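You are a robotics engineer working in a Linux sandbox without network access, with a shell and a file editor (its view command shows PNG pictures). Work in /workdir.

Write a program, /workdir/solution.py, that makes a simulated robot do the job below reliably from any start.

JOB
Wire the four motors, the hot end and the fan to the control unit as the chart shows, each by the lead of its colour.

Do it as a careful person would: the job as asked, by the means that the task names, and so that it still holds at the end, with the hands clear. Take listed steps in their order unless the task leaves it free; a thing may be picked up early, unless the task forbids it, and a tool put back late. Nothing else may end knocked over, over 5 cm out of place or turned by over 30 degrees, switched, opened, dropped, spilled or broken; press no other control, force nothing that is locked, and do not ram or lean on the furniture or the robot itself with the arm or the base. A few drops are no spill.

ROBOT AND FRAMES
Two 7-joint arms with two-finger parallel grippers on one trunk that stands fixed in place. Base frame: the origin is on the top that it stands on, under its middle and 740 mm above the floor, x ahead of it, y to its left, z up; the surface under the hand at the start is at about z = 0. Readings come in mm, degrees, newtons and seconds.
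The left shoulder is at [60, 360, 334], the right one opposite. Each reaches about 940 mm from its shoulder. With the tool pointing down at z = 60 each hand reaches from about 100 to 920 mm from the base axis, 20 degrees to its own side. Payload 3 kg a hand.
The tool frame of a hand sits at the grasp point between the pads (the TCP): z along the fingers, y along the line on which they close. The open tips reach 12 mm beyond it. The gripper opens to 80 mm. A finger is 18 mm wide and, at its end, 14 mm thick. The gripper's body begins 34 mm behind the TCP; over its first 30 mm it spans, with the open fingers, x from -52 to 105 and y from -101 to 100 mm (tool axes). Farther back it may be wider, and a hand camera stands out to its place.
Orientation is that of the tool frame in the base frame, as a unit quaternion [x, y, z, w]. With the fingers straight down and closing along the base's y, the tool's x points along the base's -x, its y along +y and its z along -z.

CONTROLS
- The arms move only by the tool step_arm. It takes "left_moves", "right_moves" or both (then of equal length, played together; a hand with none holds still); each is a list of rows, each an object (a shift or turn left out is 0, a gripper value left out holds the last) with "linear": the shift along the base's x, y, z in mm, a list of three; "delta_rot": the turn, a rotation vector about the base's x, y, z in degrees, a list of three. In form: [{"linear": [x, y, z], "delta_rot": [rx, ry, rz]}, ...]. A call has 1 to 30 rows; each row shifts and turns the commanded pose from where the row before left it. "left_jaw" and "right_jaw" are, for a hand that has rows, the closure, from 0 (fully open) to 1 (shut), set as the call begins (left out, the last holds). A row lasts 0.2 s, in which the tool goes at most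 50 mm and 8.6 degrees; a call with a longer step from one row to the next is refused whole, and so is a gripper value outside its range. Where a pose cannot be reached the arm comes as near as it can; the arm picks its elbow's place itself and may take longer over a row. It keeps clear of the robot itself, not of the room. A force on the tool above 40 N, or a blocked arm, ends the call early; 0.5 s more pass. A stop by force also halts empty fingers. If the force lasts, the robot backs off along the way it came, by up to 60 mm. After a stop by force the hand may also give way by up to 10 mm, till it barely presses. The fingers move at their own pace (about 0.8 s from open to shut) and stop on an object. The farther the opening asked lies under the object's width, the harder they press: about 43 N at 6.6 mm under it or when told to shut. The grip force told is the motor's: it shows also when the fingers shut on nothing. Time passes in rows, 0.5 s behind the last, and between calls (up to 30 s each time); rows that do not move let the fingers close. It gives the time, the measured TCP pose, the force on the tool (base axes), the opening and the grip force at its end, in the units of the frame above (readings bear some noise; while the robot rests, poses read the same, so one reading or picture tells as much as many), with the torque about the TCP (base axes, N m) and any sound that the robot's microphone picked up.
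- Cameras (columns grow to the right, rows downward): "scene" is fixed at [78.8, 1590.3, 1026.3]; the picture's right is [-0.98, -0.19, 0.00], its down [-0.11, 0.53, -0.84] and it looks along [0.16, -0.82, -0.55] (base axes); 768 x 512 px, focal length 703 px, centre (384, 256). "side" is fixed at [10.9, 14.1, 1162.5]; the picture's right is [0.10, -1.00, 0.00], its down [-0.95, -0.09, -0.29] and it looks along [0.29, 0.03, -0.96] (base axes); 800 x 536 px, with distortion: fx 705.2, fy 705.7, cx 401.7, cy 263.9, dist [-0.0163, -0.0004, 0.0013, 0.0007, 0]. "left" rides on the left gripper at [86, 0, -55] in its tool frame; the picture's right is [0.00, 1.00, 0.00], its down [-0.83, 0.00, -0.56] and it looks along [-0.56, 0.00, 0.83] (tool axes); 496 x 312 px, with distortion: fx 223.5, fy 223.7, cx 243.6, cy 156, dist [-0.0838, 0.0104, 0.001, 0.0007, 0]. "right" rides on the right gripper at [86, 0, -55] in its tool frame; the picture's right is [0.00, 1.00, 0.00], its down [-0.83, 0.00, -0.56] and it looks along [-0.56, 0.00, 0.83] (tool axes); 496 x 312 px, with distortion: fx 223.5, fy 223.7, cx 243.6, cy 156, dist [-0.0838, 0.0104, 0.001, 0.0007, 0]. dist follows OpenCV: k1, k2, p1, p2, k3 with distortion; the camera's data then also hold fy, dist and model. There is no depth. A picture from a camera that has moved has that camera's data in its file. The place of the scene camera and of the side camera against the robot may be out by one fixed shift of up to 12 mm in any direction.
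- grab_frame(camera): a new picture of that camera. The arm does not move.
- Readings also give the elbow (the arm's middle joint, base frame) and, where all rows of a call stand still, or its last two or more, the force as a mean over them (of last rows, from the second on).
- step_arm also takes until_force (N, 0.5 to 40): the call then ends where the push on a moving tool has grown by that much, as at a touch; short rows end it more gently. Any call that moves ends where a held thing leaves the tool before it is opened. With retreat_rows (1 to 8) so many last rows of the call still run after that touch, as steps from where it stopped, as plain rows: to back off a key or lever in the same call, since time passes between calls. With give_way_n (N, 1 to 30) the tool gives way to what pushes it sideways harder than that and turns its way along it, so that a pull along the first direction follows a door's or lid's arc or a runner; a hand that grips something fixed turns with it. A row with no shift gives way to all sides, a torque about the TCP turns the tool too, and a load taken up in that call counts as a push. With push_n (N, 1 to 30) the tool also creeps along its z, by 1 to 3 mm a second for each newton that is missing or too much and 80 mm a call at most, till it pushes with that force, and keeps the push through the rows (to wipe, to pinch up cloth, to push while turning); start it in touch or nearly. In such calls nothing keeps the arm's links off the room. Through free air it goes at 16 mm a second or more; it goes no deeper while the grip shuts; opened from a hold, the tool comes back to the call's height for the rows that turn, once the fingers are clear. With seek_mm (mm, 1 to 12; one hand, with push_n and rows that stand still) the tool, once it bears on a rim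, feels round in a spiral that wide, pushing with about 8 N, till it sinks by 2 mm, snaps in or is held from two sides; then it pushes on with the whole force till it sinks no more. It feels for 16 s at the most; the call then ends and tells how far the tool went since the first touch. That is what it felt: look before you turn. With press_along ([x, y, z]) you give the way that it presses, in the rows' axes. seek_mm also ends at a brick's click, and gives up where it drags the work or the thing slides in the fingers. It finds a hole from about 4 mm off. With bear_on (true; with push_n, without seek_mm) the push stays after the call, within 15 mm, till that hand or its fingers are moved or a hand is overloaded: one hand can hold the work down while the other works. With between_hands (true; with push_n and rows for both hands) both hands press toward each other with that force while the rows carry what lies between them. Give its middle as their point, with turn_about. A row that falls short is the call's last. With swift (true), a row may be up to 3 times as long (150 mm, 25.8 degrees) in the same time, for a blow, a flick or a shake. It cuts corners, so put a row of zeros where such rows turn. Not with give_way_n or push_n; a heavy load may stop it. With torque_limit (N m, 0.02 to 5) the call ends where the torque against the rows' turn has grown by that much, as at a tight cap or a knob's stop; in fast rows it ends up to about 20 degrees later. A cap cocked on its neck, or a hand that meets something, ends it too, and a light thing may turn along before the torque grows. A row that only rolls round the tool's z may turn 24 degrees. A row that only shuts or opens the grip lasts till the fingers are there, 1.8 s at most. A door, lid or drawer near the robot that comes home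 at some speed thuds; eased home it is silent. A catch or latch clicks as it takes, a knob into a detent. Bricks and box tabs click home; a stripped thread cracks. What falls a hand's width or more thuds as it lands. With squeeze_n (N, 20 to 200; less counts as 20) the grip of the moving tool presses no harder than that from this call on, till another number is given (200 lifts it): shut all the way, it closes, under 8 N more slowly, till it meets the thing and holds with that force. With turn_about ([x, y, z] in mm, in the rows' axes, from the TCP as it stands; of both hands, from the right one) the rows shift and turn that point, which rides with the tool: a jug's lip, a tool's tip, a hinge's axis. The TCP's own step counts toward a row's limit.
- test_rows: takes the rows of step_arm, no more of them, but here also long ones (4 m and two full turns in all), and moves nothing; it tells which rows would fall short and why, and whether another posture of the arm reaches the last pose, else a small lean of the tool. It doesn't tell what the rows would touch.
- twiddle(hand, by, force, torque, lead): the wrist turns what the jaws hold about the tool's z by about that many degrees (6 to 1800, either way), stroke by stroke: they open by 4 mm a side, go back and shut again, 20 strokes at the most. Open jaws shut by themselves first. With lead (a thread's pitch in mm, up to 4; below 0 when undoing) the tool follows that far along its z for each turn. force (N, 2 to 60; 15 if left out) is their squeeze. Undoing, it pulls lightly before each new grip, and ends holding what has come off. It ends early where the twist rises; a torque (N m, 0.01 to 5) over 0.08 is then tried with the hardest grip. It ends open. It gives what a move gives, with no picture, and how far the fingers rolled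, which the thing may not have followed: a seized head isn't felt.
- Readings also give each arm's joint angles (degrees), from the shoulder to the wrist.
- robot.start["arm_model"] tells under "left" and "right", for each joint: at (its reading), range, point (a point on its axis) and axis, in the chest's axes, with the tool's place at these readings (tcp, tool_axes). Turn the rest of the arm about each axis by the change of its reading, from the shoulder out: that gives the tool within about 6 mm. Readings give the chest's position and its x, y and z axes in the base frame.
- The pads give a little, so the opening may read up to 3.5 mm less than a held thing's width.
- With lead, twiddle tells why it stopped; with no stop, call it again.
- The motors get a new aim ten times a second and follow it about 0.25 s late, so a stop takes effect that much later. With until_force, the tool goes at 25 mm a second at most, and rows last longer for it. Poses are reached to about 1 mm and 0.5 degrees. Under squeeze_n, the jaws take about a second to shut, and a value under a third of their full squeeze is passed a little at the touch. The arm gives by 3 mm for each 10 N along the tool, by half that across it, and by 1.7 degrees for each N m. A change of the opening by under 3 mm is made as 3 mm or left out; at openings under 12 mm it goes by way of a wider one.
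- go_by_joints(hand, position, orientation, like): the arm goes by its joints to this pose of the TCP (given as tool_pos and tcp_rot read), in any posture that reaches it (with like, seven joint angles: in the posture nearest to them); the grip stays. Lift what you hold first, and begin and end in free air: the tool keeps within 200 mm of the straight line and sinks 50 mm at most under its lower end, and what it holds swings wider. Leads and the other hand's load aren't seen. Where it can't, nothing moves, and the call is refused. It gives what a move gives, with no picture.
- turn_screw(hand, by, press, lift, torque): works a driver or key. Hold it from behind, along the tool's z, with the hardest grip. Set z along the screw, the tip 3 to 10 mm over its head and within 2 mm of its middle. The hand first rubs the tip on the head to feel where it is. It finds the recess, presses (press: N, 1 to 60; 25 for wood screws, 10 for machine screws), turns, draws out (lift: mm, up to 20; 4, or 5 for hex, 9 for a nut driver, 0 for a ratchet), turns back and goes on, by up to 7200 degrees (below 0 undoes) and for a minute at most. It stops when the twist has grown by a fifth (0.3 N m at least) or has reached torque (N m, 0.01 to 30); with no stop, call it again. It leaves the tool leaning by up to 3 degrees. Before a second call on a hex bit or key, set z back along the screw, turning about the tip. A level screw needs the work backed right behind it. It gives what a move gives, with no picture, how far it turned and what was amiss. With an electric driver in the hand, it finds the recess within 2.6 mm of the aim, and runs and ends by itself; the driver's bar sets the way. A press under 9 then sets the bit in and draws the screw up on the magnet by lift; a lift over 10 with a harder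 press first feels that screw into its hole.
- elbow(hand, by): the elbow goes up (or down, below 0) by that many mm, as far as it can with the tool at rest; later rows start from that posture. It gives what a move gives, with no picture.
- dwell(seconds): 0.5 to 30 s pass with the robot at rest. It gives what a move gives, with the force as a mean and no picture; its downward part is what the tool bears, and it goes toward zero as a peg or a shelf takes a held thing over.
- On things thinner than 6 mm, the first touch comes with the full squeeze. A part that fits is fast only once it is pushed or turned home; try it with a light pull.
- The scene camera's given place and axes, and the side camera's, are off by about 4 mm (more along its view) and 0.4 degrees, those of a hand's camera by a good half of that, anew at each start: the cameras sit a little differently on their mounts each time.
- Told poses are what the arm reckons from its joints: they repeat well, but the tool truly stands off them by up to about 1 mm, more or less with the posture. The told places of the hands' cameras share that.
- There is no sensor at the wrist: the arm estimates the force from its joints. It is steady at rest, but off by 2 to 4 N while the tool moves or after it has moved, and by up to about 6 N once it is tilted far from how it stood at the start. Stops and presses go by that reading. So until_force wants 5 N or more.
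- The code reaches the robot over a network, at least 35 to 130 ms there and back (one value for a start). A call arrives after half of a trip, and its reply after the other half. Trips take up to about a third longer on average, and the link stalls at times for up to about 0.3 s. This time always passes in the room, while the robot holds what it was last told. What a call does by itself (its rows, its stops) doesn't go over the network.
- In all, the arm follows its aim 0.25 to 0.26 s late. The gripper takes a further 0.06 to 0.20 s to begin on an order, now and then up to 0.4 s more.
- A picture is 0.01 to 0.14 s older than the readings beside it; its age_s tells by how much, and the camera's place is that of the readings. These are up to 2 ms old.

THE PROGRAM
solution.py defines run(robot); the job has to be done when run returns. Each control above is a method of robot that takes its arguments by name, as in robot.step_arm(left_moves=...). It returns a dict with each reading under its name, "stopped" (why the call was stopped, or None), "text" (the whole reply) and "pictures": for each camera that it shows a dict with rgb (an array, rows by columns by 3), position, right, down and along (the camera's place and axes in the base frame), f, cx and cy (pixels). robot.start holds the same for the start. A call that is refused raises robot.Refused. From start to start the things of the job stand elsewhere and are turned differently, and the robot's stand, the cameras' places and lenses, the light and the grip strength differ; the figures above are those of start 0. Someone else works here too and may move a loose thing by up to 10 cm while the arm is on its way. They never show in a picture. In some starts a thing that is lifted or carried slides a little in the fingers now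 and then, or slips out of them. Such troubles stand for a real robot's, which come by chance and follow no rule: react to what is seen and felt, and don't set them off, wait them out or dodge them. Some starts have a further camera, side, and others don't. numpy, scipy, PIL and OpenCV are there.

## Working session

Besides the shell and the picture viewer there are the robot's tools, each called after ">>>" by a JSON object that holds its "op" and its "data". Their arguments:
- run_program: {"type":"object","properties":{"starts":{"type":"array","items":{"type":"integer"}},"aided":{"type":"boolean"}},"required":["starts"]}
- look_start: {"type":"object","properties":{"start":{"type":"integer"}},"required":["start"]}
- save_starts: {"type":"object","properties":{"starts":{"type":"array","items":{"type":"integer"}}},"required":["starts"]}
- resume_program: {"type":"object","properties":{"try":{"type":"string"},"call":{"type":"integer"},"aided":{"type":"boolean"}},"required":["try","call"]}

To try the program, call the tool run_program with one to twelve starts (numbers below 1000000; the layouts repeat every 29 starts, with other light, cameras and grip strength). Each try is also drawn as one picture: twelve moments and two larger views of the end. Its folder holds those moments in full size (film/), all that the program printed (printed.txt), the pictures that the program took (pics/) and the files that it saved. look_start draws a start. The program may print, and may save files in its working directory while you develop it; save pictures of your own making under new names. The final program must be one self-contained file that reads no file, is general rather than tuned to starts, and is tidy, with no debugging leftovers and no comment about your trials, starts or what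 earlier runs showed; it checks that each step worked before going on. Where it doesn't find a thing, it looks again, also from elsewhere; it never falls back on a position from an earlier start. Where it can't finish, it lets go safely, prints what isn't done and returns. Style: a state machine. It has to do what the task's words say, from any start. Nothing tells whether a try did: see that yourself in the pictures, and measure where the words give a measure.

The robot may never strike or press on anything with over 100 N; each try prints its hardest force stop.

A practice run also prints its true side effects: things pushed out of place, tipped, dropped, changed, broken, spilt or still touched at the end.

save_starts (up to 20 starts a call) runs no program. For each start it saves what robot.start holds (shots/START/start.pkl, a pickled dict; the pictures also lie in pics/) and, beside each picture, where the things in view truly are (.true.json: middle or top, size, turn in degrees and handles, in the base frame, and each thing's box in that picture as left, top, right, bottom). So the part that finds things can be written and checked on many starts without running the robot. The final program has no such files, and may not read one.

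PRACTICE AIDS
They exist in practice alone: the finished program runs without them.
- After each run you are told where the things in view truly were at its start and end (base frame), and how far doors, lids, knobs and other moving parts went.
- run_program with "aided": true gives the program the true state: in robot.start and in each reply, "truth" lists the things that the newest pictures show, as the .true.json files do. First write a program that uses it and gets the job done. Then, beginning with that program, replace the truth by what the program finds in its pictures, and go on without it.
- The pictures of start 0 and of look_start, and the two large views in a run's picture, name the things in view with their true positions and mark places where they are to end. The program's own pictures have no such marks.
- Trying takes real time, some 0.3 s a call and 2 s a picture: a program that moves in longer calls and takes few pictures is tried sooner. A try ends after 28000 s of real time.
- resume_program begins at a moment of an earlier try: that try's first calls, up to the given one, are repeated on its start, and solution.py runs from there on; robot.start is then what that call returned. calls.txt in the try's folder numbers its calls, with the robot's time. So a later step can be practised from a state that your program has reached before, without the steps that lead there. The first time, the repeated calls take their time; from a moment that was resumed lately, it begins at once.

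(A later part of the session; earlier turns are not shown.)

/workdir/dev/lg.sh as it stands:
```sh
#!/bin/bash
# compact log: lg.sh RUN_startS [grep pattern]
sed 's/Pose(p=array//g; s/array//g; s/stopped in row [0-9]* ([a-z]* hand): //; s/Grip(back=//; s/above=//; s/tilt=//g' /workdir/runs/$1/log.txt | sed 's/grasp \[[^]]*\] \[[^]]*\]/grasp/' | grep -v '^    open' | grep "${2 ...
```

```bash
cd /workdir; cat dev/parts/50_job.py
```

```text
# --------------------------------------------------------------------------- the state machine

class Wiring:
    """Each state is a method that does one step, checks it and returns the next state."""

    OPEN = 26                   # the jaws' opening for letting go on the table
    MOST_TASKS = 50
    MOST_SETBACKS = 20

    def __init__(self, robot):
        self.arms = {name: Arm(robot, name) for name in SIDES}
        self.rig = self.planner = self.task = self.held = None
        self.seated = set()     # (colour, end) of the plugs that are home
        self.pressed = set()    # those that looked doubtful and have been tried by touch
        self.tried = []         # (colour, place) of what did not get a plug home
        self.moved = []         # the colours that have been swept or shifted, once for each time
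        self.tasks = self.setbacks = self.blank_looks = 0

    def run(self):
        state = self.find_rig
        while state:
            try:
                log(self, state.__name__)  #DBG
                state = state()
            except Setback as setback:
                print(f'Setback: {setback}')
                self.setbacks += 1
                state = self.recover if state != self.recover and self.setbacks < self.MOST_SETBACKS else self.finish

    # ---- poses

    def lookout(self, arm, x=-36, y=290):
        """Where a hand sees its half of the table from straight above."""
        return Pose(self.rig.world([x, arm.side * y, 330]), self.rig.yaw, -34)

    def aside(self, arm):
        """Where a hand waits while the other one works."""
        return Pose(self.rig.world([0, arm.side * 460, 380]), self.rig.yaw, 0)

    def other(self, arm):
        return next(other for other in self.arms.values() if other is not arm)

    def innermost_first(self):
        """The arms, the one first that has to leave the middle before the other can move."""
        return sorted(self.arms.values(), key=lambda arm: arm.side * self.rig.local(arm.pose.p)[1])

    def withdraw(self, arm):
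        """Lift the hand into free air: straight up or, if it is hemmed in, towards the middle."""
        pose = arm.pose
        if pose.p[2] < 140:
            try:
                arm.glide(pose.shifted(25 * UP), arm.outward(pose._replace(p=at_height(pose.p, 160))))
            except Setback:
                arm.glide(arm.outward(arm.pose.toward(pose._replace(p=np.array([350, 0, 250])), 0.5)))

    def view_sockets(self, arm, ys):
        """Close views of the sockets from these places along the rig."""
        poses = [Pose(arm.rig.world([-20, y, 100]), arm.rig.yaw) for y in ys]
        arm.travel(poses[0].shifted(50 * UP))
        views = []
        for pose in poses:
            arm.glide(pose)
            views.append(arm.look('rig'))
        arm.glide(poses[-1].shifted(50 * UP))
        return views

    # ---- states: getting to know the place

    def find_rig(self):
        """Look for the control unit until two pictures agree on it."""
        sightings, shots = [], {name: [] for name in SIDES}
        for arm in self.arms.values():
            arm.grip(80)
            arm.glide(arm.pose._replace(p=at_height(arm.pose.p, max(arm.pose.p[2], 370))))
        for x, y in [(500, 250), (500, 140), (440, 200), (560, 200), (500, 340)]:
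            for arm in self.arms.values():
                arm.travel(Pose(np.array([x, arm.side * y, 340.0]), 0, -34))
                view = arm.look('first')
                shots[arm.name].append((view, arm.pose.p, arm.axes))
                sightings.append(spot_unit(view))
            support, rig = max(((sum(m for m, r in sightings if m > 0.6 and span(r.origin, rig.origin) < 15), rig)
                                for _, rig in sightings), key=lambda entry: entry[0])
            print('  unit', [(round(m, 2), r.origin.round()) for m, r in sightings])  #DBG
            if len(sightings) > 2 and support > 1.2:
                self.rig = rig
                for arm in self.arms.values():
                    arm.rig, arm.mount = rig, arm.mount + fit_mount(shots[arm.name])
                return self.measure_rig
        print('The control unit was not found.')
        return self.finish

    def measure_rig(self):
        """Each hand finds the sockets with its own camera, so that its small errors cancel."""
        for arm in self.arms.values():
            arm.travel(self.lookout(arm))
        for arm in self.arms.values():
            match, rig = fit_rig(self.view_sockets(arm, [arm.side * 40, arm.side * 230]), arm.rig)
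            print('  rig', arm.name, round(match, 2), rig.origin.round(1), round(rig.yaw, 2), arm.mount.round(1))  #DBG
            if match < 0.3:
                self.rig = None
                raise Setback('the sockets are not where the control unit seemed to be')
            arm.rig = self.rig = rig
            arm.travel(self.lookout(arm))
        for arm in self.arms.values():
            other = self.other(arm)
            arm.neighbour = other.balls(other.posture(self.aside(other)))
        return self.survey

    def survey(self):
        """Look at the whole table and choose what to do next; if nothing, look from elsewhere."""
        self.task = None
        x, y = [(-36, 290), (60, 380), (-36, 190), (-90, 340)][self.blank_looks]
        for arm in self.innermost_first():
            if np.linalg.norm(arm.pose.p - self.lookout(arm, x, y).p) > 5:
                arm.travel(self.lookout(arm, x, y))
        survey = Survey([arm.look('survey') for arm in self.arms.values()], self.rig, self.seated)
        for colour, end in sorted(self.seated - self.pressed):
            if not self.blank_looks and survey.shows_empty(colour, end):
                return self.doubt(colour, end)
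        if len(self.seated) == len(COLOURS) * len(ENDS):
            return self.inspect
        self.planner = Planner(survey, self.arms, self.seated, self.tried, self.moved)
        self.task = self.planner.next_task()
        if self.task is None:
            self.blank_looks += 1
            return self.survey if self.blank_looks < 4 else self.finish
        self.blank_looks, self.tasks = 0, self.tasks + 1
        return self.make_room if self.tasks <= self.MOST_TASKS else self.finish

    # ---- states: handling a lead

    def make_room(self):
        other = self.other(self.task.arm)
        other.travel(self.aside(other))
        return {'wire': self.pick, 'pull': self.pull, 'sweep': self.sweep,
                'unplug': self.unplug, 'press': self.press}[self.task.kind]

    def sweep(self):
        """Set the shut fingers down beside the cable and draw them over the table."""
        arm, (high, above, low, stop) = self.task.arm, self.task.path
        self.tried.append((self.task.colour, low.p))
        self.moved.append(self.task.colour)
        print('  sweep', low.p, round(low.yaw), low.tilt, stop.p)  #DBG
        arm.grip(0)
        arm.travel(high, above, low)
        arm.glide(above)
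        if arm.lower(low):
            raise Setback('the fingers came down on something')
        caught = arm.glide(stop, stride=10, until_force=9)
        show(arm, 'swept')  #DBG
        arm.glide(arm.pose.shifted((25 if caught else 6) * ahead(bearing(low.p - stop.p))))
        self.withdraw(arm)
        return self.survey

    def pull(self):
        """Centre the jaws on the lead, pinch it and lay it down elsewhere; if it is caught, lay it back."""
        _, arm, colour, _, path, hold, grip = self.task
        self.tried.append((colour, hold.p))
        self.moved.append(colour)
        arm.grip(grip.opening)
        arm.travel(*approach(arm, hold, grip))
        view = arm.look('cable')
        hold = spot_cable(view, hold) if grip.opening < self.OPEN else spot_again(view, hold, period=180)
        if hold is None:
            raise Setback(f'the {colour} lead is no longer where it lay')
        high, low, above, grasp = self.way_down(hold)
        arm.glide(high, low, above)
        arm.lower(grasp)
        show(arm, f'pinch {(hold.p - self.task.plug.p).round(1)} to {path[-1].p.round()} {round(path[-1].yaw)}')  #DBG
        if arm.grip(0) < 2:
            raise Setback(f'the jaws missed the {colour} lead')
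        show(arm, 'pinched')  #DBG
        caught = arm.glide(above, high, *path[:-1], until_force=10)
        show(arm, f'pulled {caught}')  #DBG
        self.put_down([above, grasp] if caught else path[-2:])
        return self.survey

    def pick(self):
        """Find the plug again from close by, twice on the way down, and grip it."""
        _, arm, colour, _, _, plug, grip = self.task
        self.tried.append((colour, plug.p))
        arm.grip(grip.opening)
        arm.travel(*approach(arm, plug, grip))
        views = [arm.look('high')]
        plug = spot_again(views[0], plug)
        if plug is None:
            raise Setback(f'the {colour} plug is no longer where it lay')
        plug = fit_plug(views, plug)
        down = self.way_down(plug)
        arm.glide(*down[:2])
        views.append(arm.look('low'))
        plug = fit_plug(views, plug)
        print('  plug', plug.p.round(1), np.round([plug.yaw, plug.pitch, plug.roll]), round(plug.match, 2))  #DBG
        if plug.match < self.least_match():
            raise Setback(f'the {colour} plug does not show clearly')
        above, grasp = self.way_down(plug)[2:]
        arm.glide(above)
        if arm.lower(grasp):
            raise Setback(f'the fingers came down on something at the {colour} plug')
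        width = arm.grip(0)
        show(arm, f'grasp {arm.joints.round()} {arm.posture(grasp)}')  #DBG
        if 16.2 < width < 20:
            width = self.square_up()
        if 9 < width < 20:
            frame = arm.axes * [-1, 1, -1]
            self.held = Plug(colour, (plug.p - arm.pose.p) @ frame * [1, 0, 1], 0, 1, plug.pitch - arm.pose.tilt)
        if not 13.5 < width < 17:
            raise Setback(f'the jaws stopped at {width} mm, not at the width of a {colour} plug that lies flat')
        retreat = grasp.shifted(2 * UP - 18 * ahead(grasp.yaw))
        if self.planner.is_pinned(plug) and arm.can_glide(arm.joints, [grasp, retreat, retreat.shifted(12 * UP)], margin=2):
            arm.glide(retreat, retreat.shifted(12 * UP), stride=8)
            above = retreat.shifted(15 * UP)
        self.lift(above, down[0])
        self.check_held()
        return self.carry

    def square_up(self):
        """The plug leans between the pads: press it flat on the table, with the grip eased."""
        arm = self.task.arm
        arm.grip(0, squeeze_n=20)
        arm.glide(arm.pose._replace(p=at_height(arm.pose.p, 8)), stride=1, until_force=18)
        show(arm, 'squared')  #DBG
        return arm.grip(0, squeeze_n=200)

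    def lift(self, *poses):
        """Raise the held plug; slowly, if its lead has to be drawn from under one that is wired."""
        if self.task.arm.glide(*poses, until_force=10 if self.planner.is_trapped(self.task.colour) else None):
            raise Setback(f'the {self.task.colour} lead is caught, or has slipped')

    def attempts(self):
        return sum(colour == self.task.colour for colour, _ in self.tried)

    def least_match(self):
        """How well a plug has to show to be trusted: less well, the more often it was tried."""
        return max(0.47 - 0.06 * self.attempts(), 0.2)

    def way_down(self, plug):
        """The approach to the plug, askew if the hand only fits so: the jaws will turn the plug."""
        arm = self.task.arm
        for slant in (0, 4, -4, 8, -8, 12, -12):
            down = approach(arm, plug._replace(yaw=plug.yaw + slant), self.task.grip)
            if arm.can_glide(arm.joints, down, margin=2):
                return down
            print('   why', slant, why(arm, down, 2, arm.joints))  #DBG
        raise Setback(f'the hand does not fit at the {plug.colour} plug')

    def check_held(self):
        """See and feel that the plug is still between the pads, and how it sits there."""
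        arm = self.task.arm
        held = fit_held(arm.look('held'), self.held, arm.pose.p, arm.axes * [-1, 1, -1])
        print('  held', held.p.round(1), (held.p - self.held.p).round(1), np.round([held.yaw, held.pitch], 1), round(held.match, 2), arm.read('width'), arm.read('ft_force'))  #DBG
        if arm.read('width') < 13.5 or held.match < self.least_match():
            raise Setback(f'the {held.colour} plug has slipped in the fingers')
        self.held = held

    def carry(self):
        arm, path = self.task.arm, self.task.path
        if path[0].p[2] == HANG_Z:
            self.lift(path[0])
            arm.glide(path[1])
            arm.call('dwell', seconds=1.5)
            path = path[2:]
        arm.glide(*path, *docking(arm, self.held, self.task.end)[:2], stride=30)
        return self.plug_in

    def plug_in(self):
        """Line the plug up with its socket, feel for the hole and push until it snaps home."""
        arm, colour, end = self.task.arm, self.task.colour, self.task.end
        way = ahead(arm.rig.yaw)
        for rise in (0, 2.5, -2.5):
            self.check_held()
            _, before, home = (pose.shifted(rise * UP) for pose in docking(arm, self.held, end))
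            if abs(self.held.pitch + home.tilt) > 14 or not arm.fits(home, 1):
                raise Setback(f'the {colour} plug sits askew in the fingers')
            arm.glide(before, home.shifted(-11 * way))
            arm.glide(home.shifted(5 * way), stride=1.0, until_force=28)
            show(arm, f'push {(arm.pose.p - home.p).round(1)}')  #DBG
            if not arm.heard('snap'):
                arm.play(arm.STILL * 3, push_n=30, seek_mm=4, press_along=way.tolist())
                show(arm, f'seek {(arm.pose.p - home.p).round(1)} ' + str(arm.reading.get(f'the {arm.name} tool went since the first touch')))  #DBG
            if arm.heard('snap'):
                return self.let_go
            arm.glide(arm.pose.shifted(-STAND_OFF * way), stride=10)
        raise Setback(f'the {colour} plug did not go into the {end}')

    def let_go(self):
        """Open the jaws no wider than the neighbouring plugs allow, and leave upwards."""
        arm = self.task.arm
        self.seated.add((self.task.colour, self.task.end))
        self.pressed.clear()
        self.forget_attempts()
        self.held = None
        arm.grip(20)
        show(arm, 'open')  #DBG
        self.withdraw(arm)
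        return self.survey

    def forget_attempts(self):
        self.tried = [attempt for attempt in self.tried if attempt[0] != self.task.colour]
        self.moved = [colour for colour in self.moved if colour != self.task.colour]

    def unplug(self):
        """Draw the plug out by its body and lay it aside; the lead's other plug is to go first."""
        _, arm, colour, end, _, far, grip = self.task
        held = in_hand(colour, grip)
        _, before, home = docking(arm, held, end)
        arm.grip(grip.opening)
        arm.travel(home.shifted(110 * UP), home)
        arm.glide(home.shifted(18 * UP))
        if arm.lower(home) or not 13.5 < arm.grip(0) < 17:
            raise Setback(f'the {colour} plug could not be gripped at the {end}')
        arm.glide(before, stride=1.5)
        show(arm, 'unplugged')  #DBG
        self.seated.remove((colour, end))
        self.forget_attempts()
        self.lay_aside(held, far)
        self.tried += [(colour, arm.pose.p)] * 2
        return self.survey

    def lay_aside(self, held, far=None):
        """Lay the held plug on a free place or, if there is none, straight down."""
        arm = self.task.arm
        self.withdraw(arm)
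        pose = arm.pose
        path = self.planner.resting_path(arm, arm.joints, held, pose, pose.yaw, far)
        print('  aside', path and path[-1])  #DBG
        self.put_down(path or [pose, pose._replace(p=at_height(pose.p, 18))])

    def put_down(self, path):
        arm = self.task.arm
        arm.glide(*path[:-1])
        arm.lower(path[-1])
        self.held = None
        arm.grip(self.OPEN)
        self.withdraw(arm)

    # ---- states: the end, and setbacks

    def inspect(self):
        """Look closely at every plug in its socket."""
        for arm in self.arms.values():
            self.other(arm).travel(self.aside(self.other(arm)))
            views = self.view_sockets(arm, [arm.side * y for y in (48, 190, 290)])
            for colour, end in sorted(self.seated - self.pressed):
                if CHART[colour].hand == arm.name:
                    seat = arm.rig.seat(colour, end)
                    plug = fit_seated(min(views, key=lambda view: span(view.origin, seat)), colour, seat, arm.rig.yaw)
                    print('  seated', colour, end, (plug.p - seat).round(1), round(plug.match, 2))  #DBG
                    if plug.match < 0.35 or span(plug.p, seat) > 3.2:
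                        return self.doubt(colour, end)
            arm.travel(self.lookout(arm))
        return self.finish

    def doubt(self, colour, end):
        self.pressed.add((colour, end))
        self.task = Task('press', self.arms[CHART[colour].hand], colour, end)
        return self.make_room

    def press(self):
        """With the fingers astride the cable, push on the back of a plug that does not look home."""
        _, arm, colour, end = self.task[:4]
        way = ahead(arm.rig.yaw)
        home = Pose(arm.rig.seat(colour, end) - 22 * way + 8 * UP, arm.rig.yaw)
        behind = home.shifted(-9 * way)
        arm.grip(12)
        arm.travel(behind.shifted(110 * UP), behind)
        arm.glide(behind.shifted(18 * UP))
        if not arm.lower(behind):
            felt = arm.glide(home.shifted(9 * way), stride=1.0, until_force=26)
            show(arm, f'press {colour} {end} {felt} {(arm.pose.p - home.p).round(1)}')  #DBG
            if not felt:
                print(f'The {colour} lead has come off the {end}.')
                self.seated.remove((colour, end))
            arm.glide(arm.pose.shifted(-4 * way))
        self.withdraw(arm)
        return self.survey

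    def recover(self):
        """Lay down what the hand still holds, get it into free air and start afresh."""
        if self.rig is None:
            return self.find_rig
        if self.task:
            arm, held = self.task.arm, self.held
            self.held = None
            if held and arm.read('width') > 5:
                self.lay_aside(held)
            arm.grip(self.OPEN)
        for arm in self.arms.values():
            self.withdraw(arm)
        return self.survey

    def finish(self):
        """Leave the hands open and clear, and tell what is not done."""
        for arm in self.arms.values():
            try:
                arm.grip(self.OPEN)
                self.withdraw(arm)
                if self.rig:
                    arm.travel(self.aside(arm))
            except Setback as setback:
                print(f'Setback: {setback}')
        missing = [f'{colour} lead at the {CHART[colour].name if end == "device" else "control unit"}'
                   for colour in COLOURS for end in ENDS if (colour, end) not in self.seated]
        print('Not done: ' + ', '.join(missing) if missing else 'All six leads are wired.')
        return None


def run(robot):
    Wiring(robot).run()
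```

```bash
cd /workdir; dev/lg.sh 041_start339 '^  plan\|^Setback\|unplugged\|squared\|aside\|  plug \|grasp\|push \|held\|pinch\|pulled' 170 | head -170
```

```text
  plan left green sweep -313 None None
  plan right orange device 91 (([299., -39.]), 90.0) 9, 10.3, 9, opening=26)
  plug [298.9 -37.7   5.3] [87. -1.  0.] 0.57
    grasp [298.4 -46.1  15.8] 86.4 8.4 F [-0.8, -1.7, 0.0] w 15.2  
  held [  6.6   0.4 -11.8] [-0.1  0.4 -0.2] [ 0.1 -8.7] 0.72 15.2 [-0.1, -0.1, -0.7]
  held [  6.2   0.1 -12.7] [-0.5 -0.3 -0.9] [ 0.  -9.4] 0.71 15.2 [0.3, -0.2, 0.2]
    push [-1.9  0.5  0.2] [ 444.1 -270.3   47.6] 0.1 11.3 F [-26.7, -2.5, 3.8] w 15.2  snap
  plan right orange unit -1000 (([261., -37.]), 90.0) 2, 10.3, 0, opening=26)
  plug [261.  -34.    5.2] [84. -0.  1.] 0.6
    grasp [261.  -35.9  16. ] 84.2 0.1 F [0.1, -1.6, -0.4] w 15.2  
  held [  1.9   0.4 -10.9] [ 0.   0.4 -0.1] [-0.3 -0.1] 0.7 15.2 [0.4, -1.1, -2.3]
  held [  2.1   0.3 -10.7] [ 0.2 -0.1  0.1] [ 0.1 -0.2] 0.71 15.2 [1.0, -1.0, -0.5]
    push [-0.1  0.2 -0.8] [452.4  -8.8  46.9] -0.1 -0.2 F [-13.0, -2.0, 1.3] w 15.2  snap
  plan right purple device 31 (([ 435., -395.]), -90.0) 9, 10.3, 9, opening=26)
  plug [ 434.3 -392.8    5.4] [-92.  -0.   0.] 0.68
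    grasp [ 434.5 -384.3   15.4] -91.6 8.6 F [-0.6, -1.1, 0.2] w 15.2  
  held [  7.1  -0.6 -11.4] [ 0.2 -0.6 -0.2] [-0.  -9.6] 0.56 15.2 [-0.2, -0.7, -2.7]
  held [  7.2  -0.1 -11.3] [0.  0.5 0.1] [-0.1 -8.9] 0.65 15.2 [-0.9, -1.6, 0.7]
    push [-0.6  0.4  0.2] [ 444.7 -110.2   45.8] 0.4 11.5 F [-15.4, -1.7, 0.6] w 15.2  snap
  plan right purple unit -975 (([246.,  85.]), 170.0) 2, 11.5, 0, opening=26)
  plug [247.8  86.3   8.5] [165.  -1.   0.] 0.58
    grasp [248.6  86.2  20.6] 165.1 -0.9 F [-0.8, -0.7, 0.6] w 10.4  
Setback: the jaws stopped at 10.4 mm, not at the width of a purple plug that lies flat
  aside ([329.9, 158.5,  17.6]), yaw=120.0, -1.0678654662749119)
  plan right purple unit -975 (([328., 160.]), 130.0) 2, 11.5, 0, opening=26)
  plug [330.5 162.8   8. ] [127.   1.  -0.] 0.55
    grasp [331.8 161.3  20.1] 127.2 1.1 F [-0.8, -0.3, 0.6] w 10.4  
Setback: the jaws stopped at 10.4 mm, not at the width of a purple plug that lies flat
  aside ([330.4, 187.5,  17.6]), yaw=120.0, 1.0259839020816515)
  plan right purple unit -865 (([331., 179.]), 120.0) 2, 11.5, 0, opening=26)
  plug [332.9 180.7   9.2] [120.   2.  -1.] 0.55
    grasp [333.  178.4  21.2] 120.4 1.6 F [-0.1, -0.7, 0.1] w 10.4  
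Setback: the jaws stopped at 10.4 mm, not at the width of a purple plug that lies flat
  aside ([295.5, 157.4,  17.5]), yaw=120.0, 1.6483789595318021)
  plan right purple device -1040 (([294., 158.]), 140.0) 8, 10.3, 12.0, opening=21)
    unplugged [ 422.6 -110.6   47.4] -0.2 11.9 F [0.8, -1.4, -0.8] w 15.2  pop
  aside ([ 386.7, -170.7,   15.8]), yaw=0.0, 11.82076135595413)
  plan right purple device 49 (([339., 107.]), 120.0) 9, 10.3, 9, opening=26)
  plug [340.2 110.4   9.4] [107.   2.  11.] 0.34
    grasp [343.1 101.7  22.3] 107.2 11.7 F [-2.8, -1.9, 8.0] w 10.0  
Setback: the jaws stopped at 10.0 mm, not at the width of a purple plug that lies flat
  aside ([329.6, -60. ,  18.4]), yaw=90.0, 11.641703532944947)
  plan right purple device 110 (([312., -48.]), 40.0) 9, 10.3, 9, opening=26)
  plug [313.1 -46.9   6.9] [38. -7.  0.] 0.61
    grasp [305.8 -52.1  17.1] 38.0 3.4 F [-0.1, -0.5, -0.5] w 15.2  
  held [  8.3   0.4 -10.9] [-0.   0.4 -0.2] [  0.6 -10.7] 0.67 15.2 [-0.4, -1.4, -1.1]
  held [  8.6  -0.1 -10.8] [ 0.3 -0.4  0.1] [ -1.1 -10.7] 0.6 15.2 [-0.5, -1.5, 1.5]
    push [-0.7 -0.   0.1] [ 443.2 -110.7   45.4] 0.1 11.6 F [-17.5, -1.0, 3.2] w 15.2  snap
  plan right purple unit -575 (([245.,  55.]), 100.0) 2, 11.5, 0, opening=26)
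  plug [246.2  56.3  11.1] [100.  15.   5.] 0.42
    grasp [246.8  55.2  24.1] 100.2 6.0 F [1.3, -1.2, 4.3] w 15.2  
  held [ -0.9   0.6 -14.3] [-0.6  0.6 -1.2] [-1.8  8.8] 0.58 15.2 [0.3, -0.6, -1.0]
  held [ -1.1   0.1 -14.4] [-0.2 -0.5 -0.2] [-2.5  8.9] 0.7 15.2 [0.5, -0.9, -0.5]
    push [-3.7  0.6 -1.1] [452.1 -40.2  47.6] 0.2 -1.0 F [-24.5, -2.1, 4.2] w 14.8  
  held [ -1.9  -0.2 -15.1] [-0.8 -0.2 -0.7] [0.  8.3] 0.69 14.8 [0.7, -1.0, -0.4]
Setback: the purple plug sits askew in the fingers
  aside ([328.5, 160.6,  20.6]), yaw=120.0, 0.8014589280685347)
  plan right purple unit -1000 (([343., 156.]), 90.0) 2, 10.3, 0, opening=26)
  plug [345.5 158.7   7.7] [ 92.   4. -14.] 0.5
    grasp [345.4 156.5  17.6] 92.2 3.9 F [-0.2, -0.8, 1.1] w 17.8  
    squared [345.6 157.1  16.8] 92.2 4.0 F [-0.7, -0.6, 0.3] w 17.4 the force on the t 
Setback: the jaws stopped at 17.4 mm, not at the width of a purple plug that lies flat
  aside ([330.3, 187.8,  14.6]), yaw=120.0, 3.969239536314314)
  plan right purple unit -975 (([334., 181.]), 110.0) 2, 11.5, 0, opening=26)
  plug [334.6 183.1   8.5] [107.  -0.   2.] 0.37
    grasp [334.6 181.   20.4] 107.2 -0.3 F [0.2, -0.8, 1.7] w 10.4  
Setback: the jaws stopped at 10.4 mm, not at the width of a purple plug that lies flat
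  aside ([295.4, 157.5,  17.4]), yaw=120.0, -0.3884777103500939)
  plan right purple device -1040 (([288., 154.]), 130.0) 8, 10.3, 12.0, opening=21)
    unplugged [ 422.3 -110.4   47.6] -0.0 12.4 F [-1.2, -0.5, -0.7] w 15.2  pop
  aside ([ 386.6, -170.7,   15.8]), yaw=0.0, 12.287908419719491)
  plan right purple device 236 (([299., 128.]), 120.0) 9, 11.5, 9, opening=26)
  plug [300.9 131.3   9.8] [115.   1.  13.] 0.48
    grasp [304.4 123.   21.2] 114.8 9.5 F [-1.9, 0.1, 0.7] w 10.4  
Setback: the jaws stopped at 10.4 mm, not at the width of a purple plug that lies flat
  aside ([299.1, -58.6,  16.9]), yaw=120.0, 9.5773816874279)
  plan right purple device 96 (([264., -51.]), 160.0) 9, 10.3, 9, opening=26)
  plug [265.9 -49.1   8.8] [164.  -1.  -3.] 0.32
    grasp [274.7 -51.8  19. ] 163.9 7.7 F [0.0, -1.3, -0.1] w 17.8  
    squared [275.2 -50.9  17.4] 164.0 7.8 F [-0.3, -1.0, -1.2] w 10.4 the force on the to 
Setback: the jaws stopped at 10.4 mm, not at the width of a purple plug that lies flat
  aside ([302. , -55.1,  13.9]), yaw=150.0, 7.767127779367535)
  plan right purple device 91 (([292., -53.]), 160.0) 9, 10.3, 9, opening=26)
  plug [292.6 -52.7  10.8] [161.  -4. -19.] 0.42
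    grasp [301.  -55.5  21.1] 161.3 5.2 F [-0.9, -1.2, -0.1] w 10.4  
Setback: the jaws stopped at 10.4 mm, not at the width of a purple plug that lies flat
  aside ([302.4, -85.3,  15.7]), yaw=150.0, 5.500482161595942)
  plan right purple device 96 (([284., -87.]), 170.0) 9, 10.3, 9, opening=26)
  plug [283.6 -84.5   7.9] [169.  -4.  -7.] 0.32
    grasp [293.2 -86.1  18.5] 169.1 5.4 F [-0.7, -1.7, -0.6] w 16.6  
    squared [292.8 -86.4  17.2] 169.0 5.3 F [-0.9, -1.4, -1.2] w 10.4 the force on the to 
Setback: the jaws stopped at 10.4 mm, not at the width of a purple plug that lies flat
  aside ([337.9, -85.6,  14.8]), yaw=150.0, 5.294379565971005)
  plan right purple device 87 (([ 326., -100.]), 170.0) 9, 10.3, 9, opening=26)
  plug [328.9 -97.3  10. ] [166. -11.  30.] 0.31
    grasp [338.4 -99.1  20.2] 165.9 3.1 F [-1.2, 0.7, 0.3] w 17.8  
    squared [338.5 -98.1  22. ] 165.9 2.9 F [-1.5, 0.7, 5.1] w 10.4 the force on the to 
Setback: the jaws stopped at 10.4 mm, not at the width of a purple plug that lies flat
  aside ([338.1, -55.7,  17.5]), yaw=150.0, 2.8577166780904957)
  plan right purple device 83 (([322., -68.]), 160.0) 9, 10.3, 9, opening=26)
  plug [325.8 -66.    9.3] [156. -12.  25.] 0.43
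    grasp [333.8 -69.5  19.2] 156.8 3.2 F [-0.9, -1.5, 0.1] w 18.1  
    squared [334.3 -69.8  16. ] 156.9 3.1 F [-0.3, -0.5, 0.0] w 18.1 the force on the t 
Setback: the jaws stopped at 18.1 mm, not at the width of a purple plug that lies flat
  aside ([ 302.2, -115.2,   11.7]), yaw=150.0, 3.0110003093419215)
  plan right purple device 96 (([ 292., -118.]), 170.0) 9, 10.3, 9, opening=26)
  plug [ 295.7 -116.4    9.7] [168. -12.  21.] 0.5
    grasp [ 304.4 -118.1   20.1] 167.5 2.8 F [-0.1, -1.3, 0.5] w 17.8  
    squared [ 304.9 -118.1   14.6] 167.5 3.0 F [0.2, -1.5, 0.5] w 15.5 the force on the t 
  held [ 7.6 -0.3 -8.2] [-1.5 -0.3 -2.8] [-0.2 -4.1] 0.64 15.5 [-0.8, -0.9, -1.9]
  held [ 7.1  0.1 -9. ] [-0.5  0.4 -0.7] [ 1.7 -4.1] 0.62 15.5 [-0.7, -1.4, 1.4]
    push [-3.4  0.4 -0.9] [ 442.6 -110.4   40.9] 0.3 11.5 F [-23.6, -3.0, 1.7] w 15.5  
  held [  6.1   0.  -10.3] [-1.  -0.1 -1.3] [ 0.1 -4.1] 0.59 15.5 [0.3, -1.0, -0.4]
    push [-2.4  0.1 -0.6] [ 444.3 -110.6   45.2] 0.0 11.0 F [-23.1, -1.3, -1.1] w 15.5  
  plan right purple unit -1000 (([225.,  73.]), 150.0) 2, 10.3, 0, opening=26)
  plug [226.5  74.3   8.8] [162. -11. -13.] 0.29
Setback: the purple plug does not show clearly
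  plan right purple unit -890 (([225.,  74.]), 150.0) 2, 10.3, 0, opening=26)
  plug [225.   76.5   7.5] [158. -10.  -8.] 0.3
Setback: the purple plug does not show clearly
  plan right purple device -840 (([225.,  74.]), 150.0) 8, 10.3, 12.0, opening=21)
    unplugged [ 422.8 -110.8   48.3] 0.0 12.0 F [-1.2, -0.2, -1.6] w 15.2  pop
  aside ([387.4, 335.3,  15.8]), yaw=30.0, 11.934075246781632)
  plan right purple device 68 (([210., 108.]), -180.0) 9, 10.3, 9, opening=26)
  plug [210.1 109.9   9.5] [-168.   11.   13.] 0.45
    grasp [218.4 111.6  20.5] 192.0 14.8 F [-0.8, -0.2, 0.3] w 15.2  
  held [  5.5  -0.3 -12.8] [ 0.1 -0.3 -0. ] [-1.7  0. ] 0.6 15.2 [-0.8, -0.4, -1.7]
  held [  5.5  -0.3 -12.7] [-0.  -0.   0.1] [-0.5  3.1] 0.62 14.8 [-0.8, -0.8, 0.7]
Setback: the purple plug sits askew in the fingers
  aside ([322.5, -54.5,  16.8]), yaw=30.0, 11.934214255551868)
  plan right purple pull -502 (([ 374., -299.]), 57.754632480600606) 0, 10.5, 0, opening=16)
    pinch [-0.5  0.3  0. ] to [ 312. -111.   16.] 60 [ 373.4 -298.9   12.8] 57.6 -0.1 F [-0.1, -1.2, 1.2] w 15.9  
    pinched [ 373.3 -298.9   13.3] 57.6 -0.2 F [-0.4, -1.3, 0.6] w 4.8  
    pulled False [ 311.8 -110.3   45.3] 59.8 0.1 F [-0.6, -0.4, -1.0] w 4.8  
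  plan left purple sweep -127 None None
  plan right purple sweep 64 None None
  plan right purple pull 140 (([ 371., -251.]), -36.95862205127769) 0, 10.5, 0, opening=16)
Setback: the purple lead is no longer where it lay
  plan left red device 72 (([369., 529.]), 70.0) 2, 10.3, 0, opening=26)
  plug [370.1 531.4   5.5] [68.  0.  0.] 0.69
    grasp [369.7 529.5  15.7] 68.1 0.1 F [3.2, -0.6, 0.9] w 15.2  
  held [  1.7   0.1 -10.5] [-0.2  0.1 -0.3] [-1.3 -0.1] 0.2 14.8 [2.5, -0.4, 0.2]
Setback: the red plug has slipped in the fingers
  aside ([392.7, 308.3,  15.7]), yaw=30.0, 0.09461749879417418)
  plan right red pull -453 (([254., 227.]), -110.0) 0, 10.5, 0, opening=26)
    pinch [2.8 0.9 0. ] to [330. -21.  16.] 240 [256.7 227.2  15.6] 250.2 -0.1 F [-1.5, -0.6, 0.7] w 25.9  
    pinched [256.7 227.2  15.4] 250.2 -0.1 F [-1.4, -0.7, 0.9] w 17.4  
    pulled False [329.4 -20.3  46.2] 239.8 -0.0 F [-0.9, -0.8, 0.7] w 17.4  
  plan left red device 49 (([333., -32.]), -90.0) 2, 10.3, 0, opening=26)
  plug [332.1 -30.7   9. ] [-93.   4.   0.] 0.61
    grasp [332.7 -28.4  19.2] -92.7 4.3 F [0.4, 0.7, 1.5] w 10.4  
Setback: the jaws stopped at 10.4 mm, not at the width of a red plug that lies flat
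  aside ([329.6, -78.4,  15.7]), yaw=-90.00000000000001, 4.461404791088572)
  plan left red device 55 (([329., -82.]), -90.0) 2, 10.3, 0, opening=26)
  plug [328.2 -81.2   9.7] [-87.   4.  -0.] 0.61
    grasp [328.5 -78.6  19.5] -87.0 4.7 F [0.9, -1.2, 1.8] w 10.4  
Setback: the jaws stopped at 10.4 mm, not at the width of a red plug that lies flat
```

```bash
cd /workdir; cat dev/parts/32_fit.py dev/parts/34_plugs.py dev/parts/36_survey.py dev/parts/debug.py; ls runs/041_start339 | head -30; ls runs/041_start339/film
```

```text
def edges(*lines):
    """Points along lines, each given as (one end, other end, the way to its bright side)."""
    points, ways = [], []
    for start, end, way in lines:
        count = max(2, int(np.linalg.norm(np.subtract(end, start)) / 1.5))
        points += list(np.linspace(start, end, count))
        ways += [way] * count
    return np.array([points, ways], float)


def mirrored(model):
    """An edge model together with its mirror image in y."""
    return np.concatenate([model, model * [1, -1, 1]], axis=1)


def edge_match(view, image, model, places, axes, blur, scale=40.0):
    """How well the model's edges show in the image, for each of many poses of the model.
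    In a colour image any change counts, whichever side is the brighter."""
    points = places[:, None] + model[0] @ axes.transpose(0, 2, 1)
    ways = model[1] @ axes.transpose(0, 2, 1)
    rays = points - view.origin
    distance = np.linalg.norm(rays, axis=2, keepdims=True)
    across = np.sqrt(np.maximum(1 - ((rays * ways).sum(2, keepdims=True) / distance) ** 2, 0.1))
    step = ways * blur * distance / view.focus[0] / across
    rise = view.sample(image, points + step) - view.sample(image, points - step)
    if rise.ndim == 3:
        rise = np.linalg.norm(rise, axis=2)
    return (rise / (abs(rise) + scale)).mean(1)


def search(score, guess, spread, rounds=12, count=300):
    """Maximise score(candidates, blur) near guess, from a coarse blur to a fine one."""
    random = np.random.default_rng(0)
    mean, scatter = np.array(guess, float), np.diag(np.square(spread))
    for blur in np.geomspace(3.0, 0.9, rounds):
        candidates = random.multivariate_normal(mean, scatter, count)
        best = candidates[np.argsort(score(candidates, blur))[-count // 8:]]
        mean, scatter = best.mean(0), 0.85 * np.cov(best.T) + 0.3 * scatter
    return mean, float(score(mean[None], 1.2)[0])


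def fit_mount(shots):
    """How far a hand's camera sits off its told place, in the tool frame. It is judged by the
    pads of the wide open jaws in shots (view, the tool's place, the tool's axes)."""
    y = 40 + 9.3
    pads = mirrored(edges(([9, y, -4], [9, y, 9], [0, 1, 0]),
                          ([8, y - 1, -5], [-8, y - 1, -5], [0, 1, 0]),
                          ([9, y - 8, 10.3], [9, y - 1, 10.3], [0, 0, 1])))

    def score(shifts, blur):
        return np.mean([edge_match(view, view.white, pads, tcp - shifts @ axes.T, axes[None], blur)
                        for view, tcp, axes in shots], axis=0)

    guesses = lattice([-3, 3], [0], [-3, 3])
    return max((search(score, guess, [2.5, 2.5, 2.5]) for guess in guesses), key=lambda found: found[1])[0]


def turns(yaws, pitches=0.0, rolls=0.0):
    """As turn, for arrays of angles."""
    angles = np.stack(np.broadcast_arrays(yaws, -pitches, rolls), -1)
    return Rotation.from_euler('ZYX', angles, degrees=True).as_matrix()


def fit_rig(views, rig):
    """Refine the rig's place on the rims of the empty sockets. Gives (match, Rig)."""
    rims = []
    for wire in CHART.values():
        y, z = wire.tongue / 2 + 0.8, 3.0
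        rim = mirrored(edges(([0, y, 1 - z], [0, y, z - 1], [0, 1, 0]), ([0, 1, z], [0, y - 1, z], [0, 0, 1]),
                             ([0, 1, -z], [0, y - 1, -z], [0, 0, -1]),
                             ([0, 11, -7], [0, 11, 7], [0, -1, 0])))
        rims += [rim + [[[0, place, SOCKET_Z]], [[0, 0, 0]]] for place in (wire.device, wire.unit)]
    rims = np.concatenate(rims, axis=1)
    seen = [rims[:, view.shows(rig.world(rims[0])) & (abs(rig.local(view.origin)[1] - rims[0, :, 1]) < 130)]
            for view in views]

    def score(poses, blur):
        return np.mean([edge_match(view, view.white, model, poses * [1, 1, 0], turns(poses[:, 2]), blur)
                        for view, model in zip(views, seen)], axis=0)

    place, match = search(score, [*rig.origin[:2], rig.yaw], [3, 4, 1])
    return match, Rig(*place)


Plug = namedtuple('Plug', 'colour p yaw match pitch roll', defaults=(0.0, 0.0))
PLUG_OUTLINE = lattice(np.arange(-12, 21, 4), [-8, 0, 8], [0])


def evenly(signs):
    """A mean over the last axis that is low where any one of the signs is missing."""
    return np.exp(np.log(np.clip(signs, 0.01, 1)).mean(-1))


def distinct(plugs):
    """The best of these sightings first, without repeats of the same plug."""
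    kept = []
    for plug in sorted(plugs, key=lambda plug: -plug.match):
        if all(span(plug.p, other.p) > (28 if plug.colour == other.colour else 12) for other in kept):
            kept.append(plug)
    return kept


def spot_plugs(view, middle, reach, colours=COLOURS):
    """Plugs on the table within reach (x, y) of middle: a pale body, a band, a cable behind."""
    xs, ys = (np.arange(m - r - 30, m + r + 30) for m, r in zip(middle, reach))
    tops = lattice(xs, ys, [2 * PLUG_Z]).reshape(len(xs), len(ys), 3)
    white = view.sample(view.white, tops)
    shown = view.shows(tops)
    pale = cv2.dilate(cv2.blur(white, (7, 7)), np.ones((15, 15))) > 1.12 * cv2.blur(white, (61, 61))
    usable = np.zeros_like(pale)
    usable[30:-30:2, 30:-30:2] = (pale & ndimage.minimum_filter(shown, 21))[30:-30:2, 30:-30:2]
    yaws = np.arange(-180, 180, 10.0)
    spin = turns(yaws)[:, :2, :2]

    def probe(image, cells, points):
        """The image at points given from the band's middle, for every cell and yaw."""
        offsets = np.rint(np.einsum('aij,pj->api', spin, points)).astype(int)
        return image[cells[:, 0, None, None] + offsets[..., 0], cells[:, 1, None, None] + offsets[..., 1]]

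    plugs = []
    for colour in colours:
        stripe = view.sample(view.bands[colour], tops)
        tint = cv2.dilate(view.sample(view.tints[colour], tops), np.ones((5, 5)))
        cells = np.argwhere(usable & (stripe > 0.06))
        if not len(cells):
            continue
        table = np.median(probe(white, cells, lattice([0, 8, 16, 24], [-15, 15])), axis=2, keepdims=True)
        body = evenly(probe(white, cells, np.vstack([lattice([8, 13], [-5, 0, 5]), [[18, 0], [23, 0]]])) / table - 1)
        band = evenly(probe(stripe, cells, lattice([0], [-6, -2, 2, 6]))
                      - probe(stripe, cells, lattice([8], [-6, -2, 2, 6])).mean(2, keepdims=True))
        cable = evenly(probe(tint, cells, lattice([-12, -17, -22], [0])))
        runs_on = probe(tint, cells, np.array([22 * ahead(a)[:2] for a in range(-110, 111, 20)])).max(2)
        match = np.cbrt(body * band * cable) * (cable > 0.04) * (1 - 0.5 * np.minimum(runs_on / cable, 1))
        while match.max() > 0.1:
            cell, way = np.unravel_index(match.argmax(), match.shape)
            p = at_height(tops[tuple(cells[cell])], PLUG_Z) + 6.5 * ahead(yaws[way])
            plugs.append(Plug(colour, p, yaws[way], float(match.max())))
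            match[np.hypot(*(cells - cells[cell]).T) < 26] = 0
    return distinct(plugs)


def spot_again(view, plug, period=360):
    """A plug as a closer view shows it, or None. With a period of 180 it may point either way."""
    for seen in spot_plugs(view, plug.p[:2], (25, 25), [plug.colour]):
        slant = (seen.yaw - plug.yaw + 90) % period - 90
        if abs(slant) < 40:
            return seen._replace(yaw=plug.yaw + slant)
    return None


def spot_cable(view, place):
    """A place on a lead, moved sideways to where a view from behind shows the lead; or None."""
    shifts = np.arange(-14, 15.0)
    points = place.p + lattice(np.arange(-8, 9, 2), shifts, [0]).reshape(-1, len(shifts), 3) @ turn(place.yaw).T
    profile = view.sample(view.tints[place.colour], points).mean(0)
    if profile.max() < 0.08:
        return None
    return place._replace(p=place.p + np.average(shifts, weights=profile ** 2) * ahead(place.yaw + 90))


# A plug's edges in its own frame, as seen from behind and above: the pale body's and the band's.
BODY_EDGES = mirrored(edges(
    ([-9.7, 0.8, 5.5], [-9.7, 7, 5.5], [-1, 0, 0]), ([-3.1, 0.8, 5.5], [-3.1, 7, 5.5], [1, 0, 0]),
    ([-1, 8, 5.5], [11, 8, 5.5], [0, -1, 0]), ([-12, 8, -4.5], [-12, 8, 4.5], [0, -1, 0]),
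    ([-12, 4, -5.3], [-12, 7.1, -5.3], [0, 0, 1]), ([-12, 4.5, -5.3], [-12, 6.5, -5.3], [0, 0, 1]),
    ([19.1, 0.4, 1.8], [19.1, 3.5, 1.8], [-1, 0, 0]), ([19.1, 1, 1.8], [19.1, 3, 1.8], [-1, 0, 0])))
BAND_EDGES = mirrored(edges(
    ([-9.5, 0.8, 5.5], [-9.5, 7, 5.5], [1, 0, 0]), ([-3.2, 0.8, 5.5], [-3.2, 7, 5.5], [-1, 0, 0]),
    ([-9, 8.1, 5.5], [-4, 8.1, 5.5], [0, -1, 0]), ([-19, 3.1, 0], [-13, 3.1, 0], [0, -1, 0])))


def plug_match(view, colour, places, axes, blur):
    return (0.6 * edge_match(view, view.white, BODY_EDGES, places, axes, blur)
            + 0.4 * edge_match(view, view.bands[colour], BAND_EDGES, places, axes, blur, scale=0.15))


def fit_plug(views, plug, shape=(1, 1, 1)):
    """Refine a plug's pose from views taken behind and above it. If it does not seem to lie
    flat, try the shape that it has when it stands on its edge."""
    def score(poses, blur):
        axes, rise = turns(*poses[:, 3:].T) * shape, poses[:, 2] - PLUG_Z * shape[2]
        lean = np.square(poses[:, 4:] / 75).sum(1) + np.square(rise / np.where(rise < 0, 15, 50))
        return np.mean([plug_match(view, plug.colour, poses[:, :3], axes, blur) for view in views], 0) - lean

    found, match = search(score, [*plug.p, plug.yaw, 0, 0], [2.5, 2.5, 1.5, 6, 6, 6], rounds=16)
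    fits = [Plug(plug.colour, found[:3], found[3], match, *found[4:])]
    if match < 0.45 and shape[1] == 1:
        fits.append(fit_plug(views, plug, shape=(1, 11 / 16, 16 / 11)))
    return max(fits, key=lambda fit: fit.match)


def fit_seated(view, colour, seat, yaw):
    """A plug at its socket, found by how far it stands out and how it is cocked."""
    poses = lattice(np.arange(-12, 2, 0.5), np.arange(-2, 2.1, 0.5), [-1.5, -0.5], [-4, -2, 0, 2, 4])
    places = seat + poses[:, :3] @ turn(yaw).T
    matches = plug_match(view, colour, places, turns(yaw + poses[:, 3]), 1.2)
    return Plug(colour, places[matches.argmax()], yaw, matches.max())


# What shows of a plug between the pads: the band's edges, and the two ends against the room.
HELD_BAND = mirrored(edges(([-9.6, 0.7, 5.5], [-9.6, 6.5, 5.5], [1, 0, 0]), ([-3.2, 0.7, 5.5], [-3.2, 6.5, 5.5], [-1, 0, 0]),
                           ([-17, 3.1, 0], [-13, 3.4, 0], [0, -1, 0])))
HELD_ENDS = mirrored(edges(([-12, 4, -5.3], [-12, 7, -5.3], [0, 0, 1]), ([-12, 4.7, -5.3], [-12, 6.3, -5.3], [0, 0, 1]),
                           ([11.8, 4.6, 5.5], [11.8, 6.8, 5.5], [1, 0, 0]), ([19.1, 0.5, 1.8], [19.1, 3, 1.8], [1, 0, 0])))


def fit_held(view, held, tcp, frame):
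    """A held plug's pose in the hand's upright frame (x ahead, z up), from the last one known.
    One picture tells little about the depth, so the plug is taken to have kept that."""
    ray = (tcp + frame @ held.p - view.origin) @ frame
    ray /= np.linalg.norm(ray)

    def score(poses, blur):
        places, axes = tcp + poses[:, :3] @ frame.T, frame @ turns(poses[:, 3], poses[:, 4])
        doubt = (np.square([(poses[:, :3] - held.p) @ ray / 8, poses[:, 1] / 12, poses[:, 3] / 40]).sum(0)
                 + 0.06 * np.tanh(abs(poses[:, 4] - held.pitch) / 8))
        return (0.6 * edge_match(view, view.bands[held.colour], HELD_BAND, places, axes, blur, scale=0.15)
                + 0.4 * edge_match(view, view.rgb, HELD_ENDS, places, axes, blur) - doubt)

    found, match = search(score, [*held.p, 0, held.pitch], [2.5, 0.7, 2.5, 1.5, 7], rounds=18, count=400)
    return Plug(held.colour, found[:3], found[3], match, found[4])


class Survey:
    """The leads as overview pictures show them: cables as points, loose plugs, seated plugs."""

    def __init__(self, views, rig, seated):
        self.views, self.rig = views, rig
        xs, ys = np.arange(-390, 160, 2.0), np.arange(-610, 611, 2.0)
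        local = lattice(xs, ys, [3]).reshape(len(xs), len(ys), 3)
        grid = rig.world(local)
        ranges = np.array([np.where(view.shows(grid), np.linalg.norm(grid - view.origin, axis=2), np.inf)
                           for view in views])
        table = np.isfinite(ranges.min(0)) & ((local[..., 0] < -4) | (abs(local[..., 1]) > rig.HALF_LENGTH + 10))
        tints = np.array([np.choose(ranges.argmin(0), [view.sample(view.tints[colour], grid) for view in views])
                          for colour in COLOURS])
        self.cables, self.breaks, self.obstacles = {}, {}, {}
        for colour, tint in zip(COLOURS, tints):
            pieces, _ = ndimage.label(table & (tint > 0.1) & (tint == tints.max(0)), np.ones((3, 3)))
            lengths = np.array([0] + [2 * np.hypot(*pieces[box].shape) for box in ndimage.find_objects(pieces)])
            cable = lengths[pieces] > 14
            eyes = np.array([view.origin for view in views])[ranges.argmin(0)[cable]]
            self.cables[colour] = self.raised(grid[cable], eyes, [end for end in ENDS if (colour, end) in seated], colour)
            self.breaks[colour] = max((lengths > 32).sum() - 1, 0)      # where other leads lie over it
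        sightings = distinct([plug for view in views
                              for plug in spot_plugs(view, (rig.origin[0] - 130, view.origin[1]), (250, 400))
                              if plug.match > 0.17 and not self.is_at_socket(view, plug)])
        self.plugs = {colour: [plug for plug in sightings if plug.colour == colour][:3] for colour in COLOURS}

    def raised(self, points, eyes, ends, colour):
        """A cable's points, slid up along their lines of sight where it rises to a socket."""
        for end in ends:
            distance = np.linalg.norm((points - self.rig.seat(colour, end))[:, :2], axis=1)
            z = np.maximum(np.interp(distance, [45, 130], [SOCKET_Z, 0]), points[:, 2])
            points = eyes + (points - eyes) * ((eyes[:, 2] - z) / (eyes[:, 2] - points[:, 2]))[:, None]
        return points

    def is_at_socket(self, view, plug):
        """Is this sighting a plug in one of its sockets, mistaken for one on the table?"""
        raised = view.origin + (plug.p - view.origin) * (view.origin[2] - SOCKET_Z) / (view.origin[2] - PLUG_Z)
        return abs(unwrap(plug.yaw - self.rig.yaw)) < 40 and any(
            span(raised, self.rig.seat(plug.colour, end)) < 14 for end in ENDS)

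    def shows_empty(self, colour, end):
        """Is the place in front of this socket in view, without the band of its plug?"""
        shifts = lattice(np.arange(-4, 5), np.arange(-4, 5), [0])[:, None]
        band = self.rig.seat(colour, end) + (shifts + lattice([-6.4], [-5, 0, 5], [PLUG_Z])) @ self.rig.axes.T
        return max((view.sample(view.bands[colour], band).min(1).max()
                    for view in self.views if view.shows(band).all()), default=1) < 0.16

    def stations(self, colour, start, distances):
        """Follow a cable from start. Gives (distance, the place there as a plug that points back)."""
        points = np.vstack([start, self.cables[colour]])
        tree = cKDTree(points[:, :2])
        along = dijkstra(tree.sparse_distance_matrix(tree, 22), indices=0)
        for distance in distances:
            near, far = (points[abs(along - distance - offset) < 4] for offset in (-8, 8))
            if len(near) and len(far):
                near, far = near.mean(0), far.mean(0)
                yield distance, Plug(colour, (near + far) / 2, bearing(near - far), 1)

    def room(self, points, colour, cables=COLOURS):
        """The distance, up to 60, from the points to the other leads' plugs and to these of their cables."""
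        if (colour, cables) not in self.obstacles:
            things = [np.full((1, 3), 1e4)]
            for other in COLOURS:
                if other != colour:
                    things += [plug.p + PLUG_OUTLINE @ turn(plug.yaw).T for plug in self.plugs[other]]
                    things += [self.cables[other]] * (other in cables)
            self.obstacles[colour, cables] = cKDTree(np.vstack(things)[:, :2])
        return min(60.0, self.obstacles[colour, cables].query(np.reshape(points, (-1, 3))[:, :2])[0].min())


import pickle, time
_n=[0]; _t0=time.time()
np.set_printoptions(precision=1,suppress=True,linewidth=220,legacy='1.25')
def dump(arm, r, tag):
    d={'pic':r['pictures'][arm.name],'truth':r.get('truth'),'hand':arm.name,'tag':tag,'mount':arm.mount,'rig':arm.rig and (*arm.rig.origin[:2],arm.rig.yaw),
       'state':{k:v for k,v in arm.reading.items() if k not in('pictures','truth','arm_model')}}
    pickle.dump(d,open(f'd{_n[0]:03d}_{tag}.pkl','wb')); _n[0]+=1
def show(arm,tag):
    l=arm.reading; p=arm.pose
    print('   ',tag,p.p,round(p.yaw,1),round(p.tilt,1),'F',arm.read('ft_force'),'w',arm.read('width'),(l['stopped'] or '')[:50],l.get('heard',''))
def log(job,name):
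    if name in('survey','recover','finish','inspect'): print(name,'t',max(a.reading['time_s'] for a in job.arms.values()),'real',round(time.time()-_t0),'d',_n[0],'seated',len(job.seated))
import builtins
_log=open('log.txt','w')
def print(*a):
    builtins.print(*a,file=_log,flush=True)
    if a and isinstance(a[0],str) and not a[0].startswith((' ','survey','recover','inspect')): builtins.print(*a)
def why(self,poses,margin=4.0,j=None):
    j=self.posture(poses[0]) if j is None else j; last=j
    if j is None: return ('start',poses[0])
    for pose in [poses[0]]+self.steps(poses[0],poses[1:],45):
        j=self.follow(j,pose)
        if j is None: return ('ik',pose.p.round(),round(pose.yaw),round(pose.tilt),round(span(pose.p,self.shoulder)),last.round())
        if not self.is_free(j,margin):
            nb=self.neighbour; self.neighbour=np.zeros((0,4)); k=self.is_free(j,margin); self.neighbour=nb
            return ('other arm' if k else 'hit',self.rig.local(pose.p).round(),round(pose.yaw),round(pose.tilt),self.rig.local(self.chain(j)[2][3]).round(),j.round())
        last=j
calls.txt
d000_first.pkl
d001_first.pkl
d002_first.pkl
d003_first.pkl
d004_rig.pkl
d005_rig.pkl
d006_rig.pkl
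d007_rig.pkl
d008_survey.pkl
d009_survey.pkl
d010_survey.pkl
d011_survey.pkl
d012_high.pkl
d013_low.pkl
d014_held.pkl
d015_held.pkl
d016_survey.pkl
d017_survey.pkl
d018_high.pkl
d019_low.pkl
d020_held.pkl
d021_held.pkl
d022_survey.pkl
d023_survey.pkl
d024_high.pkl
d025_low.pkl
d026_held.pkl
d027_held.pkl
d028_survey.pkl
00_0s.png
01_36s.png
02_82s.png
03_122s.png
04_180s.png
05_253s.png
06_400s.png
07_553s.png
08_685s.png
09_803s.png
10_988s.png
11_1116s.png
```

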